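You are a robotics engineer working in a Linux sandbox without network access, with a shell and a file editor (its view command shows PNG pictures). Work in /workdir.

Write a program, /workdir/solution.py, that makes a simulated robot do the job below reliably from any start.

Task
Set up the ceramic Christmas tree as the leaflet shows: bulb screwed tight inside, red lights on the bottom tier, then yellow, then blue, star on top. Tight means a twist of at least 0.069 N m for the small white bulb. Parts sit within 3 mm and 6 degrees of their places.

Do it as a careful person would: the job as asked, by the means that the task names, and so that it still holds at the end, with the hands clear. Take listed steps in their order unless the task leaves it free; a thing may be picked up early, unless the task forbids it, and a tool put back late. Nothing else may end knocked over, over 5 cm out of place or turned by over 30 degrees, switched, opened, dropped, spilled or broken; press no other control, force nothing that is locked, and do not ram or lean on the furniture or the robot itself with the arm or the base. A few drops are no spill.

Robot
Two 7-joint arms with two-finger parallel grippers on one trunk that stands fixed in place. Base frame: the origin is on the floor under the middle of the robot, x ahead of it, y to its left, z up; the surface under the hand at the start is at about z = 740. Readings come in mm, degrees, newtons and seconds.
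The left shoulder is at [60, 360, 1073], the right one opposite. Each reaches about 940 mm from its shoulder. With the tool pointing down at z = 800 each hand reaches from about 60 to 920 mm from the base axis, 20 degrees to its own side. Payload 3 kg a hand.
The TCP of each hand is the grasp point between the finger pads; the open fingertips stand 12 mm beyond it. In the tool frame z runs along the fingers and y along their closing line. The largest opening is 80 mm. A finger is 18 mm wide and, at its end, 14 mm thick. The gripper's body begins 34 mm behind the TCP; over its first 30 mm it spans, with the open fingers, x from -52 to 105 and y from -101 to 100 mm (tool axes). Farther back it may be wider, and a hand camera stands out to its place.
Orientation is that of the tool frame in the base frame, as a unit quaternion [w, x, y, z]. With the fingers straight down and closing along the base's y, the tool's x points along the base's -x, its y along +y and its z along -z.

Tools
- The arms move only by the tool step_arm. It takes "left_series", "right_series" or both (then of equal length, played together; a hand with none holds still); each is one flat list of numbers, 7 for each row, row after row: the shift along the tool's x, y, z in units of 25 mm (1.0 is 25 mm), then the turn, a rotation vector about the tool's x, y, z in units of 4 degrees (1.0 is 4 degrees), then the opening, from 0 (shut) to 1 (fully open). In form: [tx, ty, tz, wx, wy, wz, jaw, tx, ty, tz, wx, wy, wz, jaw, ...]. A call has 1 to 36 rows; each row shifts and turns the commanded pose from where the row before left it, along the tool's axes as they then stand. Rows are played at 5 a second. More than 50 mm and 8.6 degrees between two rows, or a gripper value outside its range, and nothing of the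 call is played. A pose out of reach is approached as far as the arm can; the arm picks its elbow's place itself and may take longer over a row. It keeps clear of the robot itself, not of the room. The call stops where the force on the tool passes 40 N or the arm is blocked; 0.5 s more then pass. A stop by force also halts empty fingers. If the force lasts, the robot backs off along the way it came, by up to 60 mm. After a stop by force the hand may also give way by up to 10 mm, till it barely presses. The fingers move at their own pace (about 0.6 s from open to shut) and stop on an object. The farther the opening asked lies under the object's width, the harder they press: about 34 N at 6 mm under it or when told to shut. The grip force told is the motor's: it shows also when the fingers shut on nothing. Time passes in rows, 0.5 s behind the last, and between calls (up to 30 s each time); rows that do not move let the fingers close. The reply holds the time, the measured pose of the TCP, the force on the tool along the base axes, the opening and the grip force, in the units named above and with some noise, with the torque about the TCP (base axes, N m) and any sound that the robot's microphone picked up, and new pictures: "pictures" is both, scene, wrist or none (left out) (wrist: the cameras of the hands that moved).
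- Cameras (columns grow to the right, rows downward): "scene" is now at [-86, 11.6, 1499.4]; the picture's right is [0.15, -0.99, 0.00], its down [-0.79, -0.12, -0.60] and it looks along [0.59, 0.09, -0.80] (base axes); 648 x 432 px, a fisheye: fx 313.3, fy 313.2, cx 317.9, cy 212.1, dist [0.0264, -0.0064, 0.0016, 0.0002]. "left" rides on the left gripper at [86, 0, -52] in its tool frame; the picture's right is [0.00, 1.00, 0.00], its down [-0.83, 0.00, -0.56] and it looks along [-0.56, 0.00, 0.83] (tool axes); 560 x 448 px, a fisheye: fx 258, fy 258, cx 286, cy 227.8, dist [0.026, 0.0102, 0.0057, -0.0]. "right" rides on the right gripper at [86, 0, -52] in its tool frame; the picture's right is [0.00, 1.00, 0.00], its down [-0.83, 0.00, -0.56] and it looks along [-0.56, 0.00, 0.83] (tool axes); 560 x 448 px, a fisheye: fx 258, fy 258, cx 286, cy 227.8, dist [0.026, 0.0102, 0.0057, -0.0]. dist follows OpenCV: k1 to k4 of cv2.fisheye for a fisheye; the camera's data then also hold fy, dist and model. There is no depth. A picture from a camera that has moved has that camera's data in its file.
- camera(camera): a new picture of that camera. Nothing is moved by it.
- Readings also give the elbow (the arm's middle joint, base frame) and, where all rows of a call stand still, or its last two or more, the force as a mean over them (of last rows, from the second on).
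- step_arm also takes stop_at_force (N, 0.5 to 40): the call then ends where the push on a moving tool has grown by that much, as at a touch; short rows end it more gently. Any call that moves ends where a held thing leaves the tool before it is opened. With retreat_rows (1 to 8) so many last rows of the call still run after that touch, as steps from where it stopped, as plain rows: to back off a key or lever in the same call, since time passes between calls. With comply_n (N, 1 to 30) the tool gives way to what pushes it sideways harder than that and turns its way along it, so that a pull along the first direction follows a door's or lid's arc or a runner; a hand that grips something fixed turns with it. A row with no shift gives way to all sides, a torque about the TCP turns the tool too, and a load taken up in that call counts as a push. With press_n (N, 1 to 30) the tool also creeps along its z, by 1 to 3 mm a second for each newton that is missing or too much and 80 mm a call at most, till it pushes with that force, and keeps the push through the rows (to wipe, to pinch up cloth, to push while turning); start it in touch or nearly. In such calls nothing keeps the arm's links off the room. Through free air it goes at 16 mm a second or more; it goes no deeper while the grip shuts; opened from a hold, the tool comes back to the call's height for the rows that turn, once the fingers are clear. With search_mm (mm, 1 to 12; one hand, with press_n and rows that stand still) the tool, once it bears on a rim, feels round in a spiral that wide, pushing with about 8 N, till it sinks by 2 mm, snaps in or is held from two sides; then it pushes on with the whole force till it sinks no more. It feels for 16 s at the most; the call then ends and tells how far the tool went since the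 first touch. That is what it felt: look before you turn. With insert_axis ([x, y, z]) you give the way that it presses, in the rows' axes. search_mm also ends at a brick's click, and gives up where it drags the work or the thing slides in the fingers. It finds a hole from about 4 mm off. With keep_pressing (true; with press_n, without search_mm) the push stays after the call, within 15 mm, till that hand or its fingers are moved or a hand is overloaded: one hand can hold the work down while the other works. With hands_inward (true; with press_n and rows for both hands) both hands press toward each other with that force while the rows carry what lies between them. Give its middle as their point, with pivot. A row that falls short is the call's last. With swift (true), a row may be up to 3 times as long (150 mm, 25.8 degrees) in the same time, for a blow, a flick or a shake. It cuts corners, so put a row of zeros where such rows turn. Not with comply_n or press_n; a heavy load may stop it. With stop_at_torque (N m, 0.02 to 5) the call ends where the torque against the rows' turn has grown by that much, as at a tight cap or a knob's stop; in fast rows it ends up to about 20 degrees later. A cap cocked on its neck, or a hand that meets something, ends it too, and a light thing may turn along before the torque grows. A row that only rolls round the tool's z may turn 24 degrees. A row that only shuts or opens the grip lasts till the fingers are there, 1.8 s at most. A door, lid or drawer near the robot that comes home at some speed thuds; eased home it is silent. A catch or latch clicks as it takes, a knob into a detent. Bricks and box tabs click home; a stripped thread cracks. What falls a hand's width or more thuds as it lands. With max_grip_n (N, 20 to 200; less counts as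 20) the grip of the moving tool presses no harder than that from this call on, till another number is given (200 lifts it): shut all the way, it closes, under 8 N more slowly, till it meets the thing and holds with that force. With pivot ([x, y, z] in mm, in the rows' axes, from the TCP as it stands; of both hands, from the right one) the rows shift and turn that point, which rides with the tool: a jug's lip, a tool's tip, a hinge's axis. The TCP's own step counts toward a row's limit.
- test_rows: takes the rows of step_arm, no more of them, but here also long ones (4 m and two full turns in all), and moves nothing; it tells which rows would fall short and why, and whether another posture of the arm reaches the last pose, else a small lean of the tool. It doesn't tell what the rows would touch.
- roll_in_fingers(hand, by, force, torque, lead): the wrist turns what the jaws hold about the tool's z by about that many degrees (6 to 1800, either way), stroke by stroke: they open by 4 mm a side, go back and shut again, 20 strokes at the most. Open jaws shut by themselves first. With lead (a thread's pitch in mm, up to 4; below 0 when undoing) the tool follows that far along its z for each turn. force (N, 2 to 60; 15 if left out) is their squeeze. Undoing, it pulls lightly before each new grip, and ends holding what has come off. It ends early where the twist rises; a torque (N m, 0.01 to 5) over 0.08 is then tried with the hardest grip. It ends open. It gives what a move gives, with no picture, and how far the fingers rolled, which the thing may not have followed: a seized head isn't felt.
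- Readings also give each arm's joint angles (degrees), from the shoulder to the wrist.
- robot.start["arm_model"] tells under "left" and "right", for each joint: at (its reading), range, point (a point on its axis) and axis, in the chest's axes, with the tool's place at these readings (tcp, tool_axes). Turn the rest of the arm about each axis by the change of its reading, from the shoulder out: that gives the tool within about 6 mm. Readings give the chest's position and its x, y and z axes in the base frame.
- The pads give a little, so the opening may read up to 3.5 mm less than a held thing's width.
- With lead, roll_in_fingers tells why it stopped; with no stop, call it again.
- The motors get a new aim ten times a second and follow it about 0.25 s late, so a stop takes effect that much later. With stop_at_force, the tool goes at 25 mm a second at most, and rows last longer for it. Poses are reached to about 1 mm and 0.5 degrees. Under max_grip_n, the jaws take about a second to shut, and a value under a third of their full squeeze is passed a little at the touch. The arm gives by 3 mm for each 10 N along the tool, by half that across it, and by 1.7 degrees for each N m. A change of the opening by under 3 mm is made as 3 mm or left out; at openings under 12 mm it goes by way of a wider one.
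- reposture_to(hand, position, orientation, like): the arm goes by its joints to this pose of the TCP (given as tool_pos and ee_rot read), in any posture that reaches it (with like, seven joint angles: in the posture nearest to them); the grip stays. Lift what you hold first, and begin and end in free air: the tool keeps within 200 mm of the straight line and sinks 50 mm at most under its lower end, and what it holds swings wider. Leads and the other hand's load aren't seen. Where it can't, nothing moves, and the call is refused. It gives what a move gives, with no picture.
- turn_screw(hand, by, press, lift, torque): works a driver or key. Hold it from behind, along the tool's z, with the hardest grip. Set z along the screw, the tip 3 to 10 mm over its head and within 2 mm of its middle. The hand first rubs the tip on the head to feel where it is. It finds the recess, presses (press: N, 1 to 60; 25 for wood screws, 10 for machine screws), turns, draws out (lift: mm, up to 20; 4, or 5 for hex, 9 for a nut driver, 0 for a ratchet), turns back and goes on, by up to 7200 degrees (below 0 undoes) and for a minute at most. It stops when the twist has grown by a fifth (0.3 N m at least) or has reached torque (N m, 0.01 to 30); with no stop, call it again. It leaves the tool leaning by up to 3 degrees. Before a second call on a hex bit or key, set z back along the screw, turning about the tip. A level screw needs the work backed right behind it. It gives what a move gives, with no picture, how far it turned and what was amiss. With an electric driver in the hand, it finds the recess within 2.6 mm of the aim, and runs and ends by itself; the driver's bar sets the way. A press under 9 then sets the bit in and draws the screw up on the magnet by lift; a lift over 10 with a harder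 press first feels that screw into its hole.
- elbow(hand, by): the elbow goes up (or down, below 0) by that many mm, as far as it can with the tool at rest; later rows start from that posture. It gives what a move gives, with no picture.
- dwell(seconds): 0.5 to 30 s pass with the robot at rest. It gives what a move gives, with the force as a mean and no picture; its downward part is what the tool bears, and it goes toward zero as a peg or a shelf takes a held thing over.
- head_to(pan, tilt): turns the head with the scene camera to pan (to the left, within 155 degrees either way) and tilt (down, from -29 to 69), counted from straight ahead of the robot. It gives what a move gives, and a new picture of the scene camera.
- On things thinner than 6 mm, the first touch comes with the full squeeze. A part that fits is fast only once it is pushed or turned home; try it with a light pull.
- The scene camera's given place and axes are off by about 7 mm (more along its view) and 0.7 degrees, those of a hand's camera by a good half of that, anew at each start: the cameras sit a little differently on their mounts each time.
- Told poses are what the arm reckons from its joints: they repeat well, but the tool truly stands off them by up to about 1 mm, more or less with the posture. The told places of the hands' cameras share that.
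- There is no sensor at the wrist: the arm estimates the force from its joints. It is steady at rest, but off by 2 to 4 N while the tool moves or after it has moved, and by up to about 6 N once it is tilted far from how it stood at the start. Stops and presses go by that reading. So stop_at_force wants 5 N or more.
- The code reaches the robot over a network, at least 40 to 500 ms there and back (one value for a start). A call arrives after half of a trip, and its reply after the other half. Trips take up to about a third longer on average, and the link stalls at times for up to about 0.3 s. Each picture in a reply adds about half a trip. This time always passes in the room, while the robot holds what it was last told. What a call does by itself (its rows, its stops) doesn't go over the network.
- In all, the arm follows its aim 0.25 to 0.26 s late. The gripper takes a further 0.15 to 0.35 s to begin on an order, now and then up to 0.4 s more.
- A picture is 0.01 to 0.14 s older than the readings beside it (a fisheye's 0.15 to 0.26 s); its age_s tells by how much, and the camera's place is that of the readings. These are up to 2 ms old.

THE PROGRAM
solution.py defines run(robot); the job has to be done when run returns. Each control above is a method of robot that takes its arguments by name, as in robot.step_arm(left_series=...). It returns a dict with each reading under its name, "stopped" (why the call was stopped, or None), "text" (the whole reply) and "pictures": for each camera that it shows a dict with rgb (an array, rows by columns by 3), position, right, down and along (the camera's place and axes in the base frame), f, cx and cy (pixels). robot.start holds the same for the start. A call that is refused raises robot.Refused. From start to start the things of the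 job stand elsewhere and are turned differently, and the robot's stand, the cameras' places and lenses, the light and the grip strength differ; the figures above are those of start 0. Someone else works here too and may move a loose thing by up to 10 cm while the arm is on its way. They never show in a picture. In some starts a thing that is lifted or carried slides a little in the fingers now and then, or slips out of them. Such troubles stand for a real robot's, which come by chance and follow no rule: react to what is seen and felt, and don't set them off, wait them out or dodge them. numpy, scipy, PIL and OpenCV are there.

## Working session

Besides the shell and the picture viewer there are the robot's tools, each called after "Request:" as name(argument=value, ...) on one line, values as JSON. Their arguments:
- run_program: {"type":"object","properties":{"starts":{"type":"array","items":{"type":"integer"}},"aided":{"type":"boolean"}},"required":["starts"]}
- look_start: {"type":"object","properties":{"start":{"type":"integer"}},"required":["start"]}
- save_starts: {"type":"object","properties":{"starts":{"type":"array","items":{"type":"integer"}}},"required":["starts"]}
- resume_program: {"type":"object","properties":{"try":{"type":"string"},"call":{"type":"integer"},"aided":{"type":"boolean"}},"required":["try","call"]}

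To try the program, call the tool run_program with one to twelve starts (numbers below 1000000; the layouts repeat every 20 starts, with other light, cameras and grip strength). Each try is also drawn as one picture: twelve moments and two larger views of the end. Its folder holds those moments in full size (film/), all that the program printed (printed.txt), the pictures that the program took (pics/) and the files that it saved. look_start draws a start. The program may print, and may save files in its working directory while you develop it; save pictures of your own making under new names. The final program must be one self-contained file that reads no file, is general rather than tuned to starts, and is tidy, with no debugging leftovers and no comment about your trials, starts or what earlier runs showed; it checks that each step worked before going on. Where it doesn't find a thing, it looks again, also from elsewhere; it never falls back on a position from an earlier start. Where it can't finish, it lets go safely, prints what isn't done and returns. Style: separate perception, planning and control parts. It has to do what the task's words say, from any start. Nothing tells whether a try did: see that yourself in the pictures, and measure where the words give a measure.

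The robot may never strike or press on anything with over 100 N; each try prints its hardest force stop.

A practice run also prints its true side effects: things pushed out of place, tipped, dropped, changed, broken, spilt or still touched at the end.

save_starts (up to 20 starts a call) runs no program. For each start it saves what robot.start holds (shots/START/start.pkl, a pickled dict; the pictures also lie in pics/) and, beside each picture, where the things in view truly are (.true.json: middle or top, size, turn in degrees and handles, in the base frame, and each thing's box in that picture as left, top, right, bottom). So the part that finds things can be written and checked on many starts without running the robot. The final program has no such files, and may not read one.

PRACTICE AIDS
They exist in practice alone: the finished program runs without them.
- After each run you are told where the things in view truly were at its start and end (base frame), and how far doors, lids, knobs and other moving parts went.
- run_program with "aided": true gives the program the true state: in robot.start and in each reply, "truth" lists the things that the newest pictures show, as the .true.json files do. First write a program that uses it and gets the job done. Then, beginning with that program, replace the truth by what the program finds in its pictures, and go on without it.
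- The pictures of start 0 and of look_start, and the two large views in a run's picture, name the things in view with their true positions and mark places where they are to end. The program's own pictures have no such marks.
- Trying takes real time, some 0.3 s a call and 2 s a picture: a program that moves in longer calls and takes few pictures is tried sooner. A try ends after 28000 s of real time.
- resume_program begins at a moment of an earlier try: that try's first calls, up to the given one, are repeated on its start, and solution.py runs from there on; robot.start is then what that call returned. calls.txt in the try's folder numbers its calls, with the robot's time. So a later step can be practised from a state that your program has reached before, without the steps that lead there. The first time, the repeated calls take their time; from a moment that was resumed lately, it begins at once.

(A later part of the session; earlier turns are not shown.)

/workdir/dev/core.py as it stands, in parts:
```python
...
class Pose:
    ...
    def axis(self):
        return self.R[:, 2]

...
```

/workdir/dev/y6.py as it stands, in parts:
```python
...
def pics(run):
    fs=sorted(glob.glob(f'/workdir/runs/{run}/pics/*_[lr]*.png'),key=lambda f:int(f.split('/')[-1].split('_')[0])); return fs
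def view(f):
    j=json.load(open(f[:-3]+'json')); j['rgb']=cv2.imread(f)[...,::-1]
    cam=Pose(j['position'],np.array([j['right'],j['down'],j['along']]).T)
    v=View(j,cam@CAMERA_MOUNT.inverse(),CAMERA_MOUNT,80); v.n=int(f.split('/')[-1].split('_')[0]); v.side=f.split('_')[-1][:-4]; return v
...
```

View /workdir/dev/a.png

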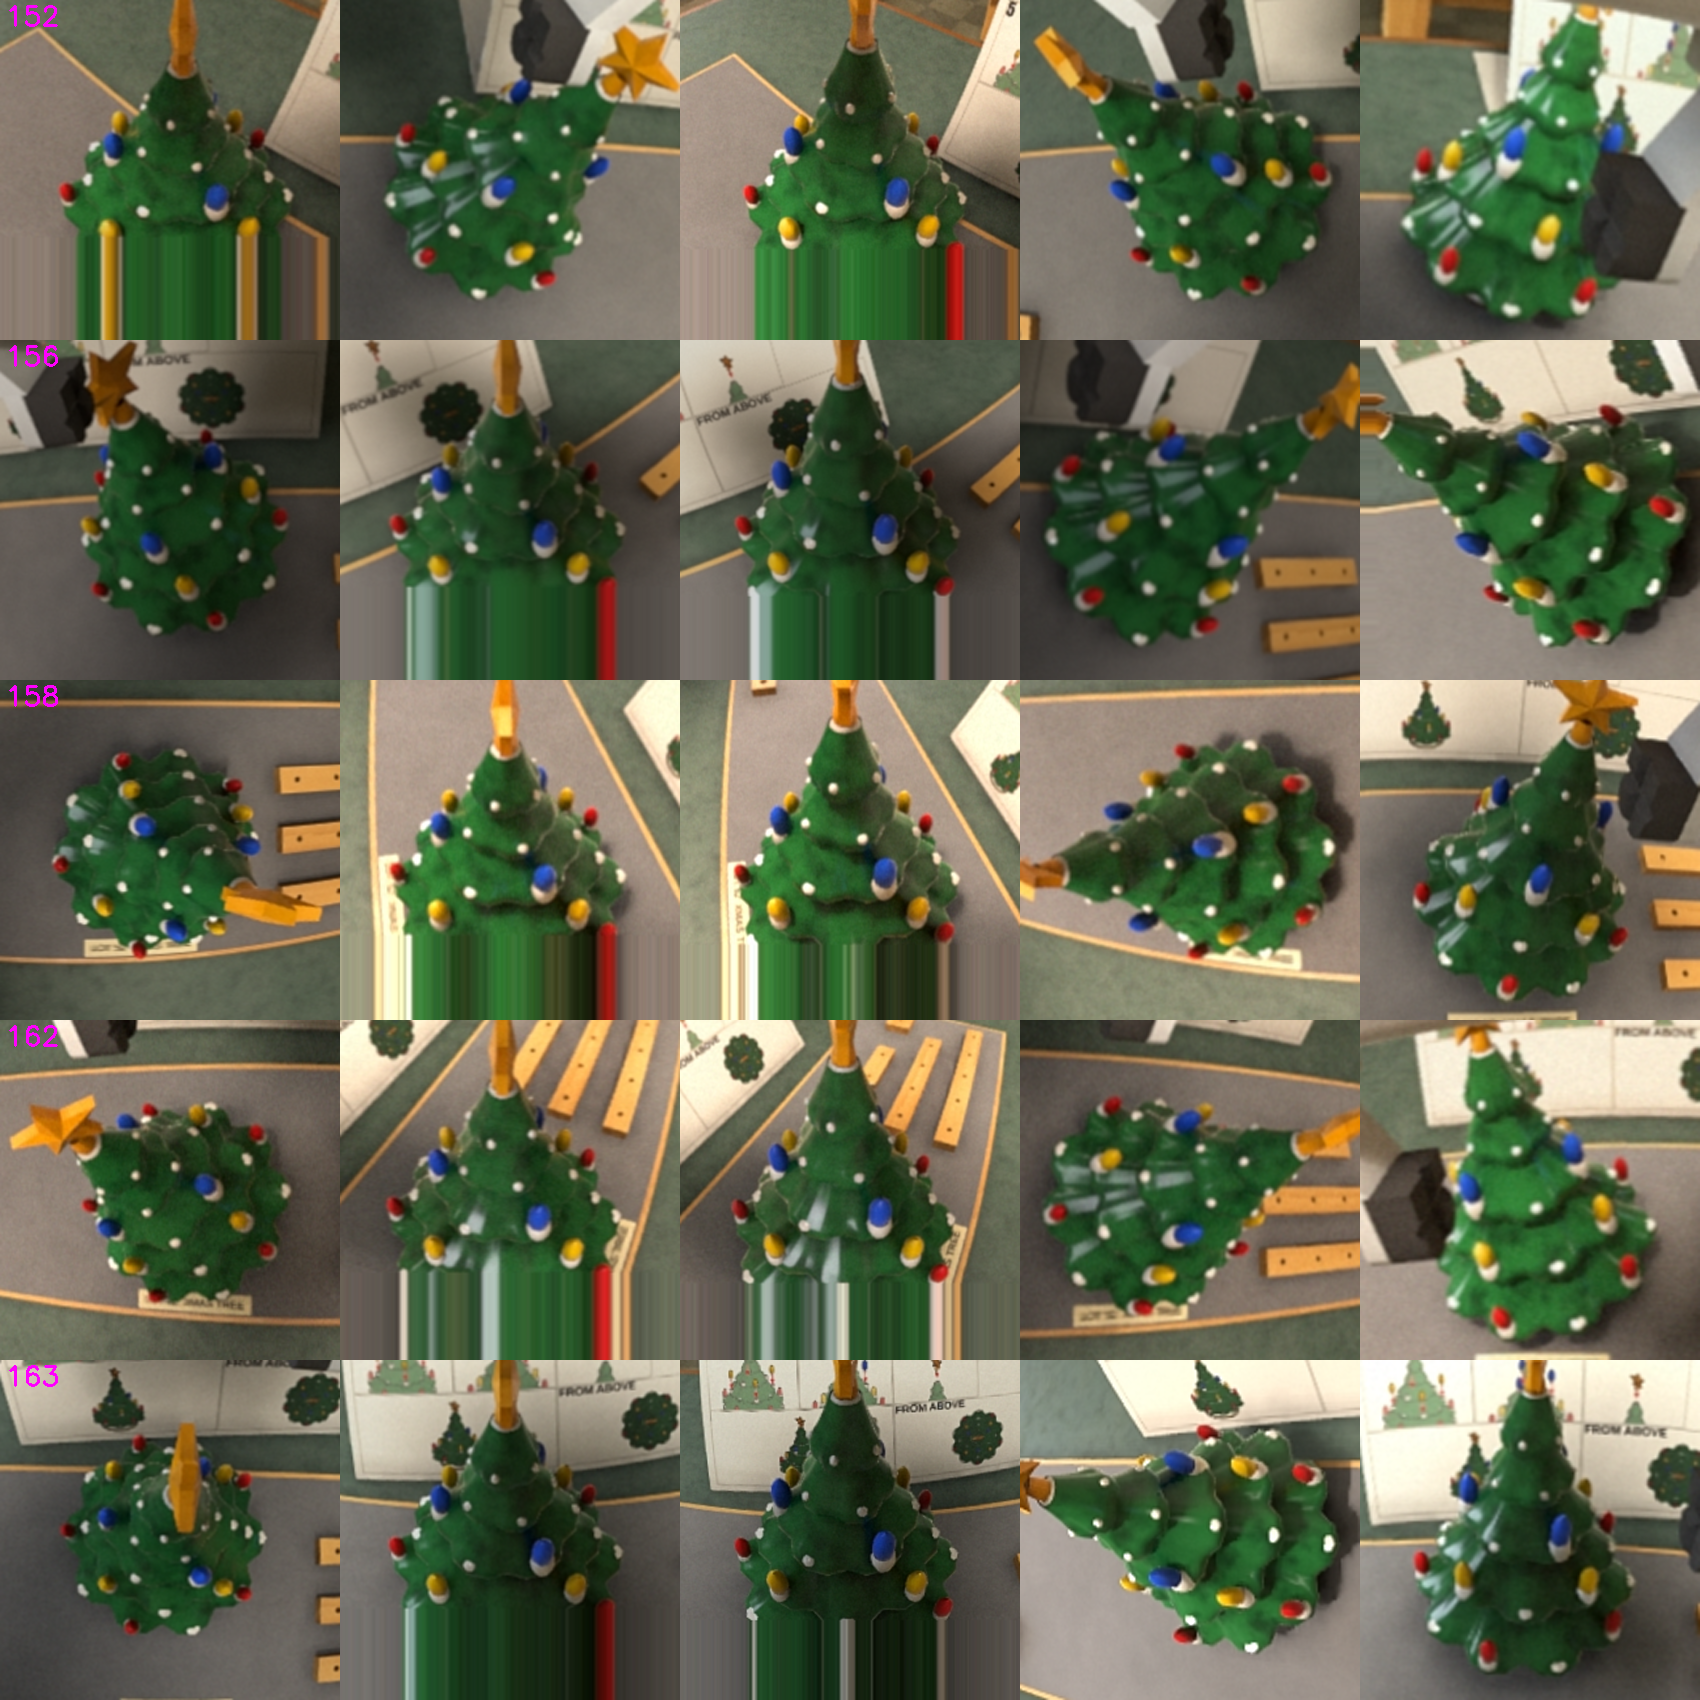

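```bash
cd /workdir/dev; export OMP_NUM_THREADS=1 OPENBLAS_NUM_THREADS=1; cat > y7.py <<'E'
from y6 import *
np.set_printoptions(suppress=True)
run='039_start154'; calls={int(l.split()[0]):l.split()[1:] for l in open(f'/workdir/runs/{run}/calls.txt')}
for f in pics(run):
    n=int(f.split('/')[-1].split('_')[0])
    if 560<n<800:
        v=view(f); print(n,v.side,v.tool.p.round(),v.tool.axis.round(2))
E
python3 y7.py | head -90; sed -n 560,720p ../runs/039_start154/calls.txt | awk '{printf "%s:%s%s ", $1,$2,substr($4,1,1)}'
```

```text
563 right [ 603.  -80. 1024.] [-0.15  0.48 -0.86]
564 right [601. -73. 967.] [-0.15  0.48 -0.87]
568 right [597. -56. 902.] [-0.16  0.47 -0.87]
572 right [602. -73. 968.] [-0.16  0.47 -0.87]
573 right [ 605.  -80. 1025.] [-0.16  0.47 -0.87]
587 right [ 499. -149.  872.] [ 0.26  0.43 -0.87]
588 right [ 517. -119.  811.] [ 0.25  0.43 -0.87]
591 right [ 527. -102.  777.] [ 0.25  0.43 -0.87]
605 right [ 512.    1. 1026.] [ 0.49 -0.1  -0.87]
606 right [520.  -1. 966.] [ 0.49 -0.1  -0.87]
611 right [537.  -4. 902.] [ 0.49 -0.1  -0.87]
614 right [520.  -1. 967.] [ 0.49 -0.1  -0.87]
615 right [ 513.    1. 1025.] [ 0.49 -0.1  -0.87]
620 right [ 642. -434.  883.] [ 0.    0.49 -0.87]
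621 right [ 641. -400.  823.] [ 0.    0.5  -0.87]
624 right [ 643. -378.  789.] [-0.08  0.49 -0.87]
633 left [ 468.  381. 1061.] [-0.28  0.   -0.96]
636 left [ 670.  381. 1054.] [-0.38 -0.   -0.92]
638 left [ 670.  121. 1055.] [-0.38  0.   -0.93]
641 left [ 468.  120. 1061.] [-0.28  0.   -0.96]
646 right [ 468. -380. 1060.] [-0.28 -0.   -0.96]
649 right [ 669. -380. 1054.] [-0.38  0.   -0.93]
651 right [ 670. -120. 1054.] [-0.38 -0.   -0.93]
654 right [ 468. -120. 1060.] [-0.29 -0.   -0.96]
659 left [ 582.  -14. 1049.] [ 0. -0. -1.]
660 left [582. -12. 985.] [-0. -0. -1.]
666 left [ 646.  178. 1030.] [ 0.    0.01 -1.  ]
671 left [646. 180. 951.] [-0.   -0.01 -1.  ]
672 left [ 646.  181. 1016.] [-0.01 -0.01 -1.  ]
678 right [ 723. -104.  862.] [ 0.25 -0.03 -0.97]
679 right [ 741. -108.  794.] [ 0.25 -0.03 -0.97]
684 right [ 723. -110.  862.] [ 0.26  0.02 -0.97]
685 right [ 741. -109.  794.] [ 0.25  0.02 -0.97]
688 right [ 752. -108.  755.] [ 0.25  0.02 -0.97]
703 right [ 429. -213.  796.] [-0.17 -0.18 -0.97]
704 right [ 441. -200.  864.] [-0.18 -0.17 -0.97]
713 left [ 416. -218.  864.] [-0.01 -0.03 -1.  ]
714 left [ 414. -221.  794.] [-0.02 -0.03 -1.  ]
717 left [ 415. -222.  755.] [-0.   -0.01 -1.  ]
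733 left [339. 112. 796.] [ 0.   -0.02 -1.  ]
734 left [339. 112. 866.] [ 0.   -0.01 -1.  ]
743 left [ 582.  -13. 1050.] [ 0.  0. -1.]
744 left [ 575.   27. 1020.] [ 0. -0. -1.]
745 left [ 646.  180. 1015.] [-0.01 -0.   -1.  ]
746 left [646. 179. 951.] [ 0.  0. -1.]
752 left [583. -14. 995.] [ 0. -0. -1.]
756 left [582. -12. 986.] [-0.   -0.01 -1.  ]
757 left [ 583.  -12. 1050.] [-0.   -0.01 -1.  ]
772 left [382. 111. 863.] [-0.26  0.01 -0.97]
773 left [364. 111. 794.] [-0.26  0.01 -0.97]
776 left [354. 110. 755.] [-0.28  0.   -0.96]
792 left [ 400.    0. 1060.] [ 0.   -0.71 -0.71]
793 right [ 400.  -64. 1088.] [-0.    0.71 -0.71]
799 left [ 402.    1. 1060.] [-0.   -0.71 -0.71]
560:1038.7s 561:1039.6s 562:1041.2s 563:1042.2s 564:1043.3s 565:1044.7s 566:1046.0s 567:1047.7s 568:1049.2s 569:1050.0s 570:1052.2s 571:1054.9s 572:1056.1s 573:1057.8s 574:1061.3s 575:1063.1s 576:1064.1s 577:1065.6s 578:1067.0s 579:1068.0s 580:1069.6s 581:1071.5s 582:1073.2r 583:1074.8s 584:1076.5r 585:1077.5s 586:1079.9r 587:1081.4r 588:1082.4s 589:1084.5r 590:1086.2s 591:1087.9r 592:1089.5r 593:1090.5s 594:1092.7r 595:1094.2s 596:1096.1r 597:1097.1s 598:1098.7r 599:1100.2r 600:1101.2s 601:1102.6r 602:1103.6s 603:1105.2r 604:1106.8r 605:1107.8s 606:1110.6r 607:1130.0s 608:1132.4r 609:1134.8r 610:1136.8s 611:1138.7s 612:1139.8s 613:1142.0s 614:1143.7s 615:1146.7s 616:1150.5s 617:1151.5s 618:1154.4s 619:1156.6s 620:1157.8s 621:1159.5s 622:1161.8s 623:1168.2s 624:1170.5r 625:1172.7s 626:1175.5r 627:1178.1s 628:1180.0s 629:1181.7s 630:1185.4s 631:1187.9s 632:1189.1s 633:1190.2r 634:1191.4s 635:1193.1s 636:1198.0s 637:1199.9s 638:1200.9s 639:1202.8s 640:1204.2s 641:1205.2s 642:1209.0s 643:1210.2r 644:1211.2r 645:1214.6s 646:1215.8r 647:1216.9r 648:1218.5s 649:1220.1s 650:1221.3s 651:1222.5s 652:1223.7s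 653:1225.3s 654:1239.6s 655:1240.8r 656:1244.4s 657:1245.6r 658:1246.7r 659:1248.6s 660:1251.4r 661:1254.6s 662:1256.6s 663:1258.3s 664:1261.9s 665:1263.7s 666:1264.7s 667:1266.7s 668:1268.1s 669:1269.1s 670:1272.9s 671:1274.1r 672:1275.2r 673:1276.4s 674:1277.3r 675:1278.3r 676:1279.7s 677:1281.3s 678:1282.9s 679:1284.1s 680:1285.3s 681:1286.5s 682:1288.2s 683:1292.7s 684:1294.4s 685:1295.6r 686:1297.4s 687:1298.7r 688:1299.8r 689:1301.0r 690:1302.2s 691:1305.0s 692:1306.4s 693:1309.0s 694:1310.8s 695:1312.0s 696:1314.2s 697:1315.2s 698:1318.2s 699:1322.0s 700:1323.0s 701:1324.7s 702:1327.3s 703:1328.5s 704:1330.3s 705:1332.5s 706:1334.2s 707:1335.3r 708:1336.9s 709:1338.0r 710:1339.2r 711:1340.2r 712:1342.0s 713:1343.3r 714:1344.7r 715:1346.5r 716:1347.9s 717:1349.1r 718:1350.4s 719:1351.6s 720:1353.3s 
```

```bash
cd /workdir/dev; export OMP_NUM_THREADS=1 OPENBLAS_NUM_THREADS=1; sed -i 's/560<n<800/770<n<860/' y7.py; python3 y7.py; sed -n 735,800p ../runs/039_start154/calls.txt | awk '{printf "%s:%s%s ", $1,$2,substr($4,1,1)}'; cat > y8.py <<'E'
from y6 import *
run='039_start154'; F={(int(f.split('/')[-1].split('_')[0])):f for f in pics(run)}
ns=[n for n in sorted(F) if 775<n<860][:12]
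I=[cv2.imread(F[n])[::-1,::-1].copy() for n in ns]
for n,im in zip(ns,I): cv2.putText(im,str(n),(5,25),0,0.9,(255,0,255),2)
cv2.imwrite('a.png',np.vstack([np.hstack(I[k:k+4]) for k in (0,4,8)]))
E
python3 y8.py
```

```text
772 left [382. 111. 863.] [-0.26  0.01 -0.97]
773 left [364. 111. 794.] [-0.26  0.01 -0.97]
776 left [354. 110. 755.] [-0.28  0.   -0.96]
792 left [ 400.    0. 1060.] [ 0.   -0.71 -0.71]
793 right [ 400.  -64. 1088.] [-0.    0.71 -0.71]
799 left [ 402.    1. 1060.] [-0.   -0.71 -0.71]
800 right [ 400.  -64. 1087.] [-0.    0.7  -0.71]
809 left [ 469.  380. 1061.] [-0.28  0.   -0.96]
812 left [ 670.  380. 1054.] [-0.38 -0.   -0.93]
815 left [ 670.  121. 1055.] [-0.38 -0.   -0.93]
818 left [ 468.  120. 1061.] [-0.28  0.   -0.96]
822 right [ 467. -380. 1060.] [-0.28  0.   -0.96]
825 right [ 670. -380. 1054.] [-0.38 -0.   -0.92]
827 right [ 670. -120. 1054.] [-0.38 -0.   -0.93]
830 right [ 468. -120. 1061.] [-0.28 -0.   -0.96]
835 left [ 550.  512. 1052.] [-0.36  0.2  -0.91]
837 left [ 471.  215. 1044.] [-0.28  0.49 -0.82]
842 right [ 549. -512. 1052.] [-0.36 -0.21 -0.91]
844 right [ 471. -214. 1043.] [-0.28 -0.49 -0.82]
848 left [ 437.  369. 1061.] [-0.29 -0.02 -0.96]
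852 left [ 695.  372. 1055.] [-0.36  0.08 -0.93]
854 left [ 690.  159. 1056.] [-0.32 -0.16 -0.93]
857 left [ 473.  154. 1065.] [-0.2  -0.08 -0.98]
735:1378.4r 736:1379.2r 737:1381.0r 738:1382.7r 739:1383.7s 740:1384.7s 741:1386.4r 742:1388.1r 743:1393.9r 744:1395.6r 745:1397.3r 746:1398.3s 747:1399.3s 748:1401.0r 749:1402.9r 750:1407.5s 751:1409.4r 752:1411.4r 753:1413.0s 754:1414.9r 755:1415.8s 756:1417.4r 757:1419.1r 758:1420.1s 759:1421.5r 760:1422.5s 761:1424.1r 762:1425.7r 763:1426.7s 764:1428.9r 765:1430.0s 766:1431.9r 767:1432.9s 768:1434.5r 769:1436.0r 770:1437.0s 771:1439.1r 772:1440.9s 773:1442.5r 774:1444.1r 775:1445.1s 776:1447.9r 777:1456.1s 778:1457.8r 779:1459.3r 780:1460.3s 781:1462.6r 782:1464.3s 783:1466.5r 784:1468.0s 785:1470.3r 786:1471.8r 787:1473.6s 788:1475.1r 789:1476.1s 790:1478.3r 791:1490.7s 792:1492.4r 793:1493.4s 794:1495.1r 795:1496.8r 796:1497.8s 797:1499.9r 798:1500.9s 799:1502.5r 800:1504.1r 
```

View /workdir/dev/a.png

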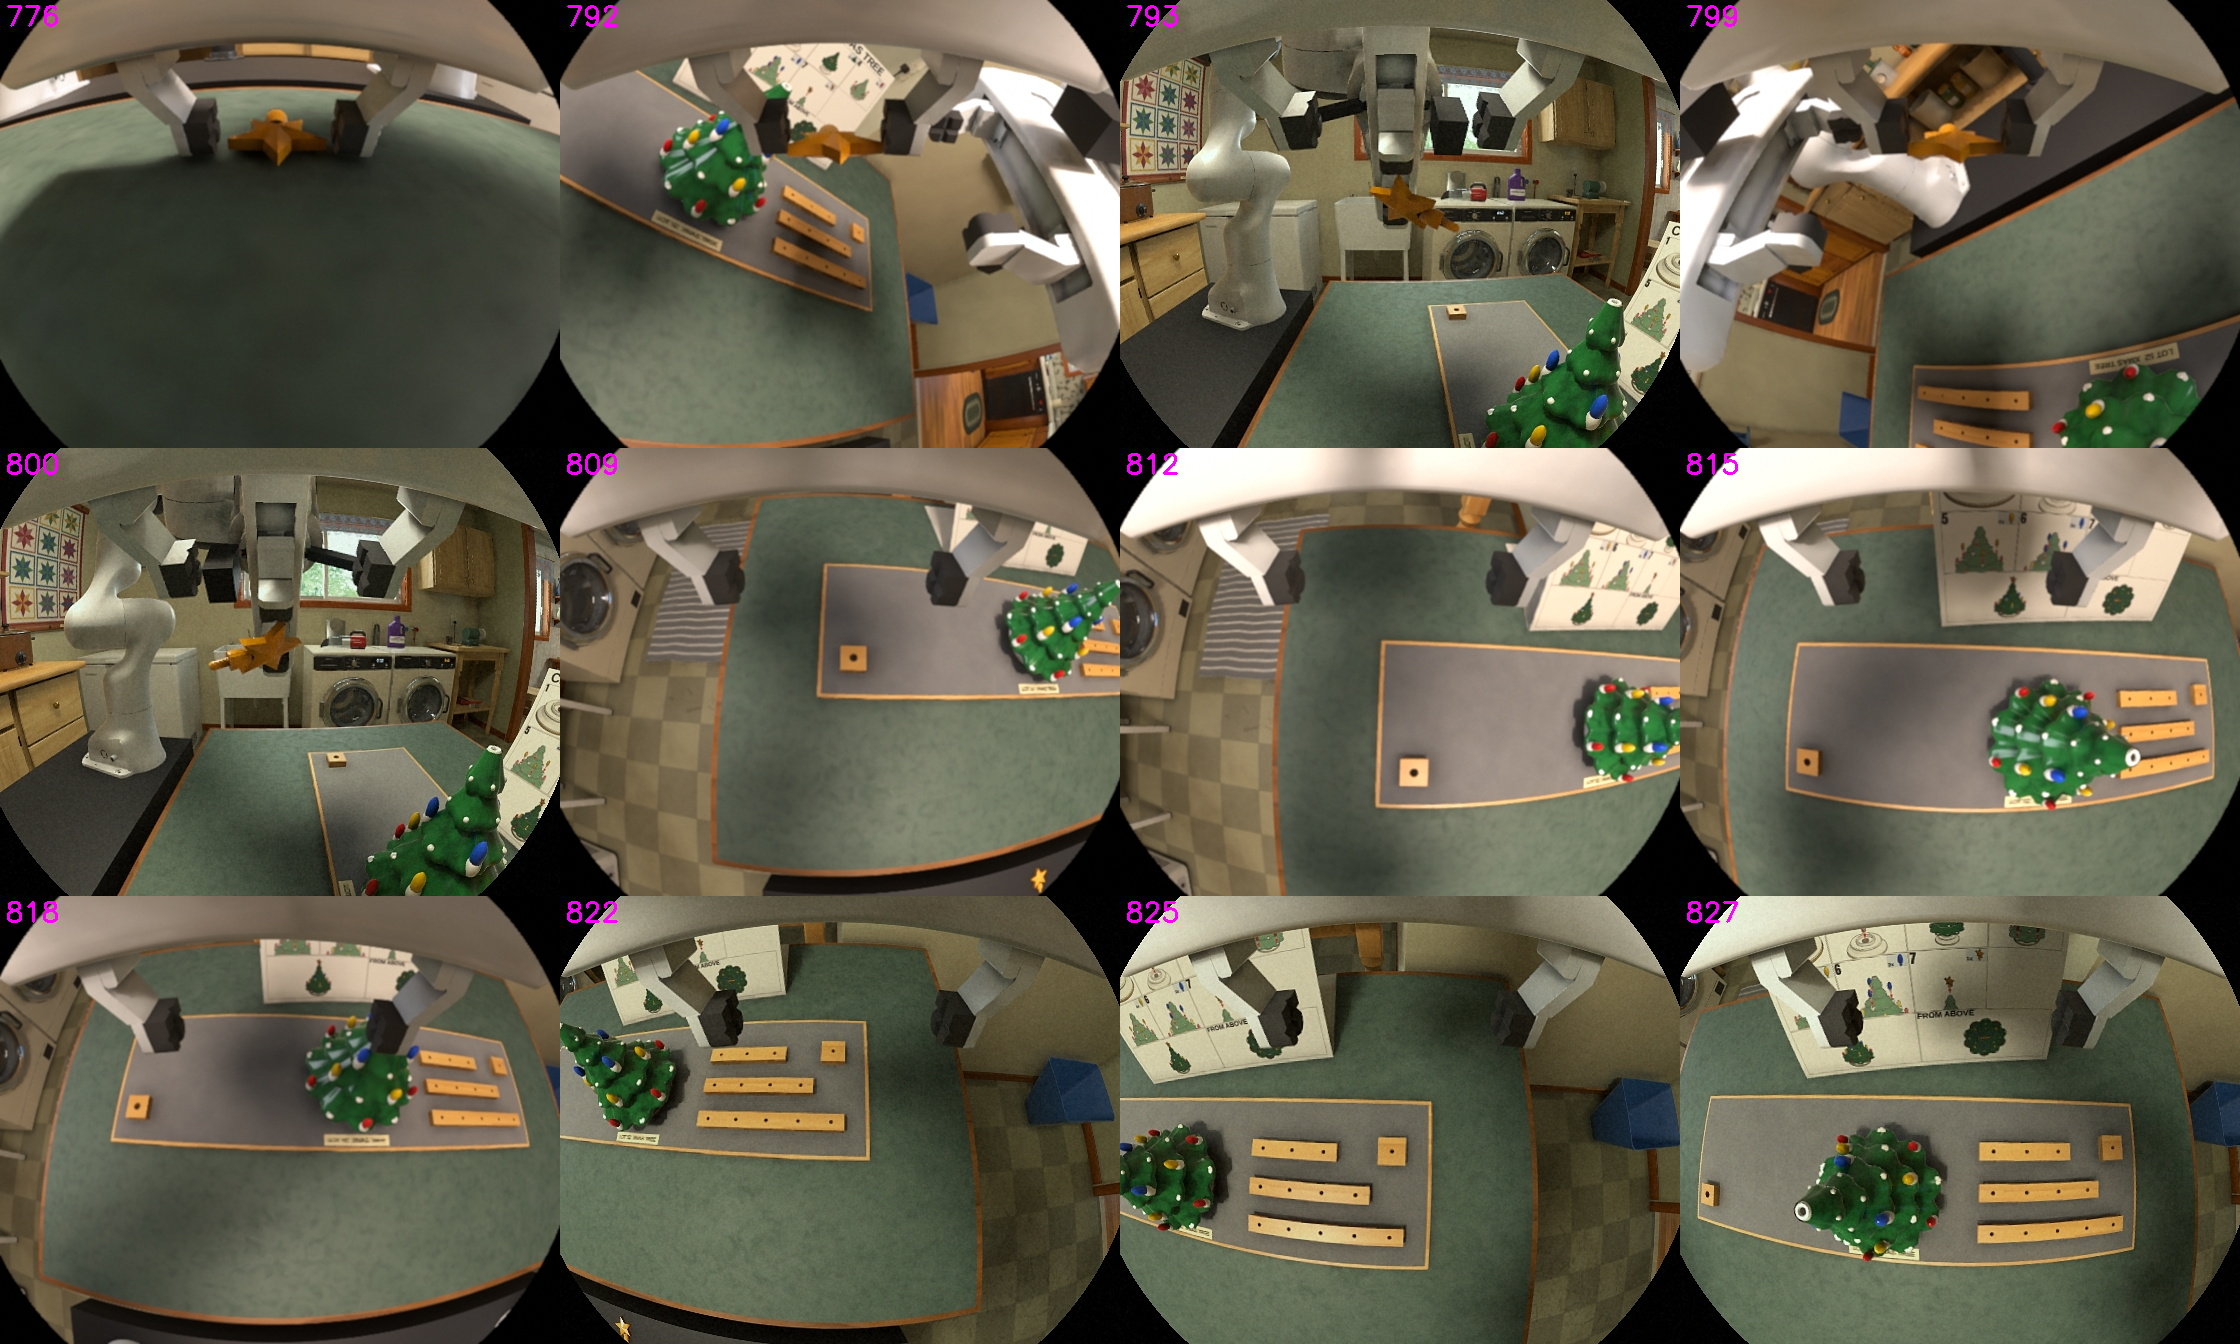

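```bash
cd /workdir/dev; export OMP_NUM_THREADS=1 OPENBLAS_NUM_THREADS=1; cp ../solution.py verified_039.py; cp -r src src_bak_039; md5sum verified_039.py; cat t_plan.py | head -60; cat t_rand.py; cat mess.py
```

```text
5d2977e5cda29617e36aeb827b964aac  verified_039.py
from synth import *
class FakeHand:
    def __init__(s,side): s.side=side; s.load=None
class FakeCrew(Crew):
    def __init__(s,S): s.scene=S; s.arms=ARMS; s.hands={k:FakeHand(k) for k in SIDES}; s.log=''
    def take(s,pick,grip):
        h=s.hands[pick.side]; p=pick.goal; p.pose=pick.route[-1]@grip.pose; h.load,h.grip,h.hold=p,grip,grip.pose; s.scene.loose.remove(p)
        s.log+=' %s%s%d(%.0f'%(p.name[0]+('u' if p.name=='bulb' else ''),pick.side[0].upper(),(GRIPS[p.name]+SPARE_GRIPS[p.name]+ROUGH_GRIPS[p.name]+[grip]).index(grip),-pick.score); return h
    def insert(s,h):
        put=s.planner.put(h.side,h.load.name,h.grip,h.hold,0.3)
        if not put: return False
        s.log+=',%.0f)'%-put.score
        if h.load.name=='bulb': s.scene.bulb_in=True
        else: s.scene.filled.add(put.goal)
        h.load=None; return True
    def put_aside(s,h):
        w=s.planner.aside(h.side,h.load,h.grip,h.hold)
        if not w: raise Setback('no aside')
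        s.log+=' ASIDE%.0f)'%flat_distance(w.goal.p,h.load.pose.p); h.load.pose=w.goal; s.scene.loose.append(h.load); h.load=None
    def screw_bulb(s): pass
    def carry(s,t,way,lift,on_base=False):
        s.log+=' %s%s[%.0f,%.0f|%.0f]'%(t.name.upper(),way.side[0],flat_distance(t.pose.p,way.goal.p),t.pose.step_to(way.goal)[1][2],-way.score); t.pose=way.goal
if __name__=='__main__':
  for s in map(int,sys.argv[1:]):
    J=Job.__new__(Job); J.crew=FakeCrew(scene(s%20,np.random.default_rng(s))); J.base_checked=J.bulb_tight=False; t0=time.time()
    try:
        for _ in range(70):
            if not J.left_to_do(): break
            J.step()
        else: J.crew.log+=' LOOP'
    except Setback as e: J.crew.log+=' !!! '+str(e)
    print(s,J.crew.log[:420],'%.0fs'%(time.time()-t0),flush=True)
from t_tr import *
def rscene(seed):
    g=np.random.default_rng(seed); U=g.uniform
    S=scene(0); tt=Pose((U(570,680),U(-20,211),749),turn(Z,U(-3,3)))
    S.tray=Thing('tray',TRAY,tt,True); S.table=Thing('table',TABLE,tt.stepped(-9*Z),True); S.racks=[Thing('rack',r,tt) for r in RACKS]
    S.leaflet=Thing('leaflet',LEAFLET,tt.stepped((U(165,185),U(-130,150),-9),U(-3,3)*Z)); S.loose=[]
    placed=[*S.racks,S.leaflet]
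    def place(name,xs,ys,lying=False,gap=3):
        while True:
            c=tt.apply((U(*xs),U(*ys),0)); R=turn(Z,U(0,360))
            if lying:
                R=R@turn(Y,90); c[2]=S.floor_under(c)+LYING_HEIGHTS[name]; t=Thing(name,SHAPES[name],Pose(c-BULK[name]*R[:,2],R))
                if S.tray.distance(t.points()).min()<-0.5: continue
            else:
                c[2]=S.floor_under(c); t=Thing(name,SHAPES[name],Pose(c,R))
                if S.tray.distance(t.points()).min()<-0.5: continue
            if all(o.distance(t.points()).min()>(gap if o.name in('rack','leaflet') else 12) and t.distance(o.middle)>0 for o in placed): placed.append(t); return t
    S.base=place('base',(-125,85),(-70,130)); S.tree=place('tree',(-110,60),(120,350))
    S.loose.append(place('bulb',(-187,85),(90,455),True,1))
    S.loose.append(Thing('star',STAR,Pose(tt.apply(STAR_PERCH),tt.R@turn(Z,-90))))
    for n in HOLE_PARTS[:-1]:
        ly=g.random()<0.07
        S.loose.append(place(n,(-185,180) if ly else (-150,140),(-470,80) if ly else (-425,80),ly,0.5 if ly else 3))
    return S
if __name__=='__main__':
  for s in map(int,sys.argv[1:]): play(rscene(s),s)

# ---- development only: lays parts down in awkward places before the job
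def _lay(crew, part, grips, goals):
    for _ in range(3):
        found = max(((p, g) for p, g in crew.planner.picks(part, grips) if p.side == 'right'), key=lambda x: x[0].score, default=None)
        if not found: return False
        if hand := crew.take(*found): break
    else: return False
    for goal in goals:
        tools = [tool_for(goal, roll, hand.hold) for roll in ((0,) if part.name == "star" else Planner.ROLLS)]
        ways = [Way(goal, 0, pick_route(t)) for t in tools if t.axis[2] < -0.6]
        if way := crew.planner.choose(hand.side, ways, hand.grip.opening): break
    else:
        crew.put_aside(hand); return False
    crew.begin(way); tool = way.route[-1]
    hand.move(tool.moved(50 * Z), tool); hand.release(); hand.move(tool.moved(50 * Z))
    part.pose = way.goal; crew.scene.loose.append(part); _log("LAID", part.name, _f(part.middle, 0)); return True
def _mess(crew, pegs):
    S = crew.scene; g = np.random.default_rng(int(abs(S.tray.pose.p[0]) * 1000)); U = g.uniform
    def nasty(name):
        for _ in range(20000):
            c = S.tray.pose.apply((U(-150, 80), U(-390, -120), 0)); R = turn(Z, U(0, 360)) @ turn(Y, 90)
            c[2] = S.floor_under(c) + 5.8; t = Thing(name, PEG, Pose(c - 20 * R[:, 2], R))
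            walls = S.racks + ([S.tray] if c[2] < S.height + 9 else [])
            d = min(w.distance(t.points()).min() for w in walls)
            if 1 < d < 3 and all(o.distance(t.middle) > 30 for o in S.loose) and 0.35 < abs(t.pose.axis[0]) < 0.85:
                yield t.pose.moved((14 if c[2] < S.height + 9 else 20) * Z)
    def toppled():
        for _ in range(20000):
            c = S.tray.pose.apply(STAR_PERCH) + (U(-200, 30), U(-90, 300), 0); c[2] = S.floor_under(c) + 4
            t = Thing("star", STAR, Pose(c, turn(Z, U(0, 360)) @ turn(X, 25)))
            if all(o.distance(t.middle) > 45 for o in S.loose + [S.tree, S.base]): yield t.pose
    star = S.parts("star")[0]
    _lay(crew, star, GRIPS["star"][:4], itertools.islice(toppled(), 30))
    done = tried = 0
    for part in g.permutation(np.array([p for p in S.loose if p.name in COLOURS and p.pose.tilt < 10], object)):
        if done < pegs and tried < 7:
            tried += 1
            done += _lay(crew, part, [Grip(11.6, 20, 8 * Z, s) for s in (48, -48)], itertools.islice(nasty(part.name), 150))
_gi = lambda n, g: (GRIPS[n] + SPARE_GRIPS[n] + ROUGH_GRIPS[n] + [g]).index(g)
_step = Job.step
def _first(job):
    Job.step = _step
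    try: _mess(job.crew, 3)
    finally: job.crew.withdraw()
    job.crew.survey()
    _log("LYING", [(p.name, _f(p.middle, 0), int(p.pose.tilt)) for p in job.crew.scene.loose if p.pose.tilt > 10])
Job.step = _first
Job.MOST_SETBACKS = 10
```

```bash
cd /workdir; md5sum solution.py dev/verified_039.py; wc -l solution.py; python3 -c "import ast;ast.parse(open('solution.py').read());print('parses')"; grep -nE "open\(|pickle|np\.load|imread|imwrite|truth|\.save\(" solution.py; grep -nE "^import|^from" solution.py; ls -d */ | head -30
```

```text
5d2977e5cda29617e36aeb827b964aac  solution.py
5d2977e5cda29617e36aeb827b964aac  dev/verified_039.py
2319 solution.py
parses
6:import collections
7:import contextlib
8:import copy
9:import itertools
11:import cv2
12:import numpy as np
13:from scipy import ndimage
14:from scipy.spatial.transform import Rotation
dev/
pics/
runs/
shots/
start0/
```

```bash
cd /workdir; for d in $(find . -maxdepth 3 -type d -name '039_start*' | sort); do echo "== $d"; grep -iE "not done|slip|drop|again|met |not where|done" $d/printed.txt | head -12; done
```

```text
== ./runs/039_start152
== ./runs/039_start153
Looking again: the yellow part slipped out of the fingers.
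== ./runs/039_start154
Looking again: the star part slipped out of the fingers.
Looking again: the star part slipped out of the fingers.
Looking again: no star part is in sight.
Looking again: no star part is in sight.
Looking again: no star part is in sight.
Looking again: no star part is in sight.
Looking again: the star part is not where it was.
Looking again: no star part is in sight.
Looking again: no star part is in sight.
Looking again: no star part is in sight.
Looking again: no star part is in sight.
Looking again: no star part is in sight.
== ./runs/039_start155
== ./runs/039_start156
Looking again: the bulb is not where it was.
Looking again: the red is not where it was.
== ./runs/039_start157
== ./runs/039_start158
Looking again: the red part slipped out of the fingers.
== ./runs/039_start159
Looking again: the fingers met something at the star part.
== ./runs/039_start160
== ./runs/039_start161
== ./runs/039_start162
== ./runs/039_start163
Looking again: the bulb is not where it was.
```

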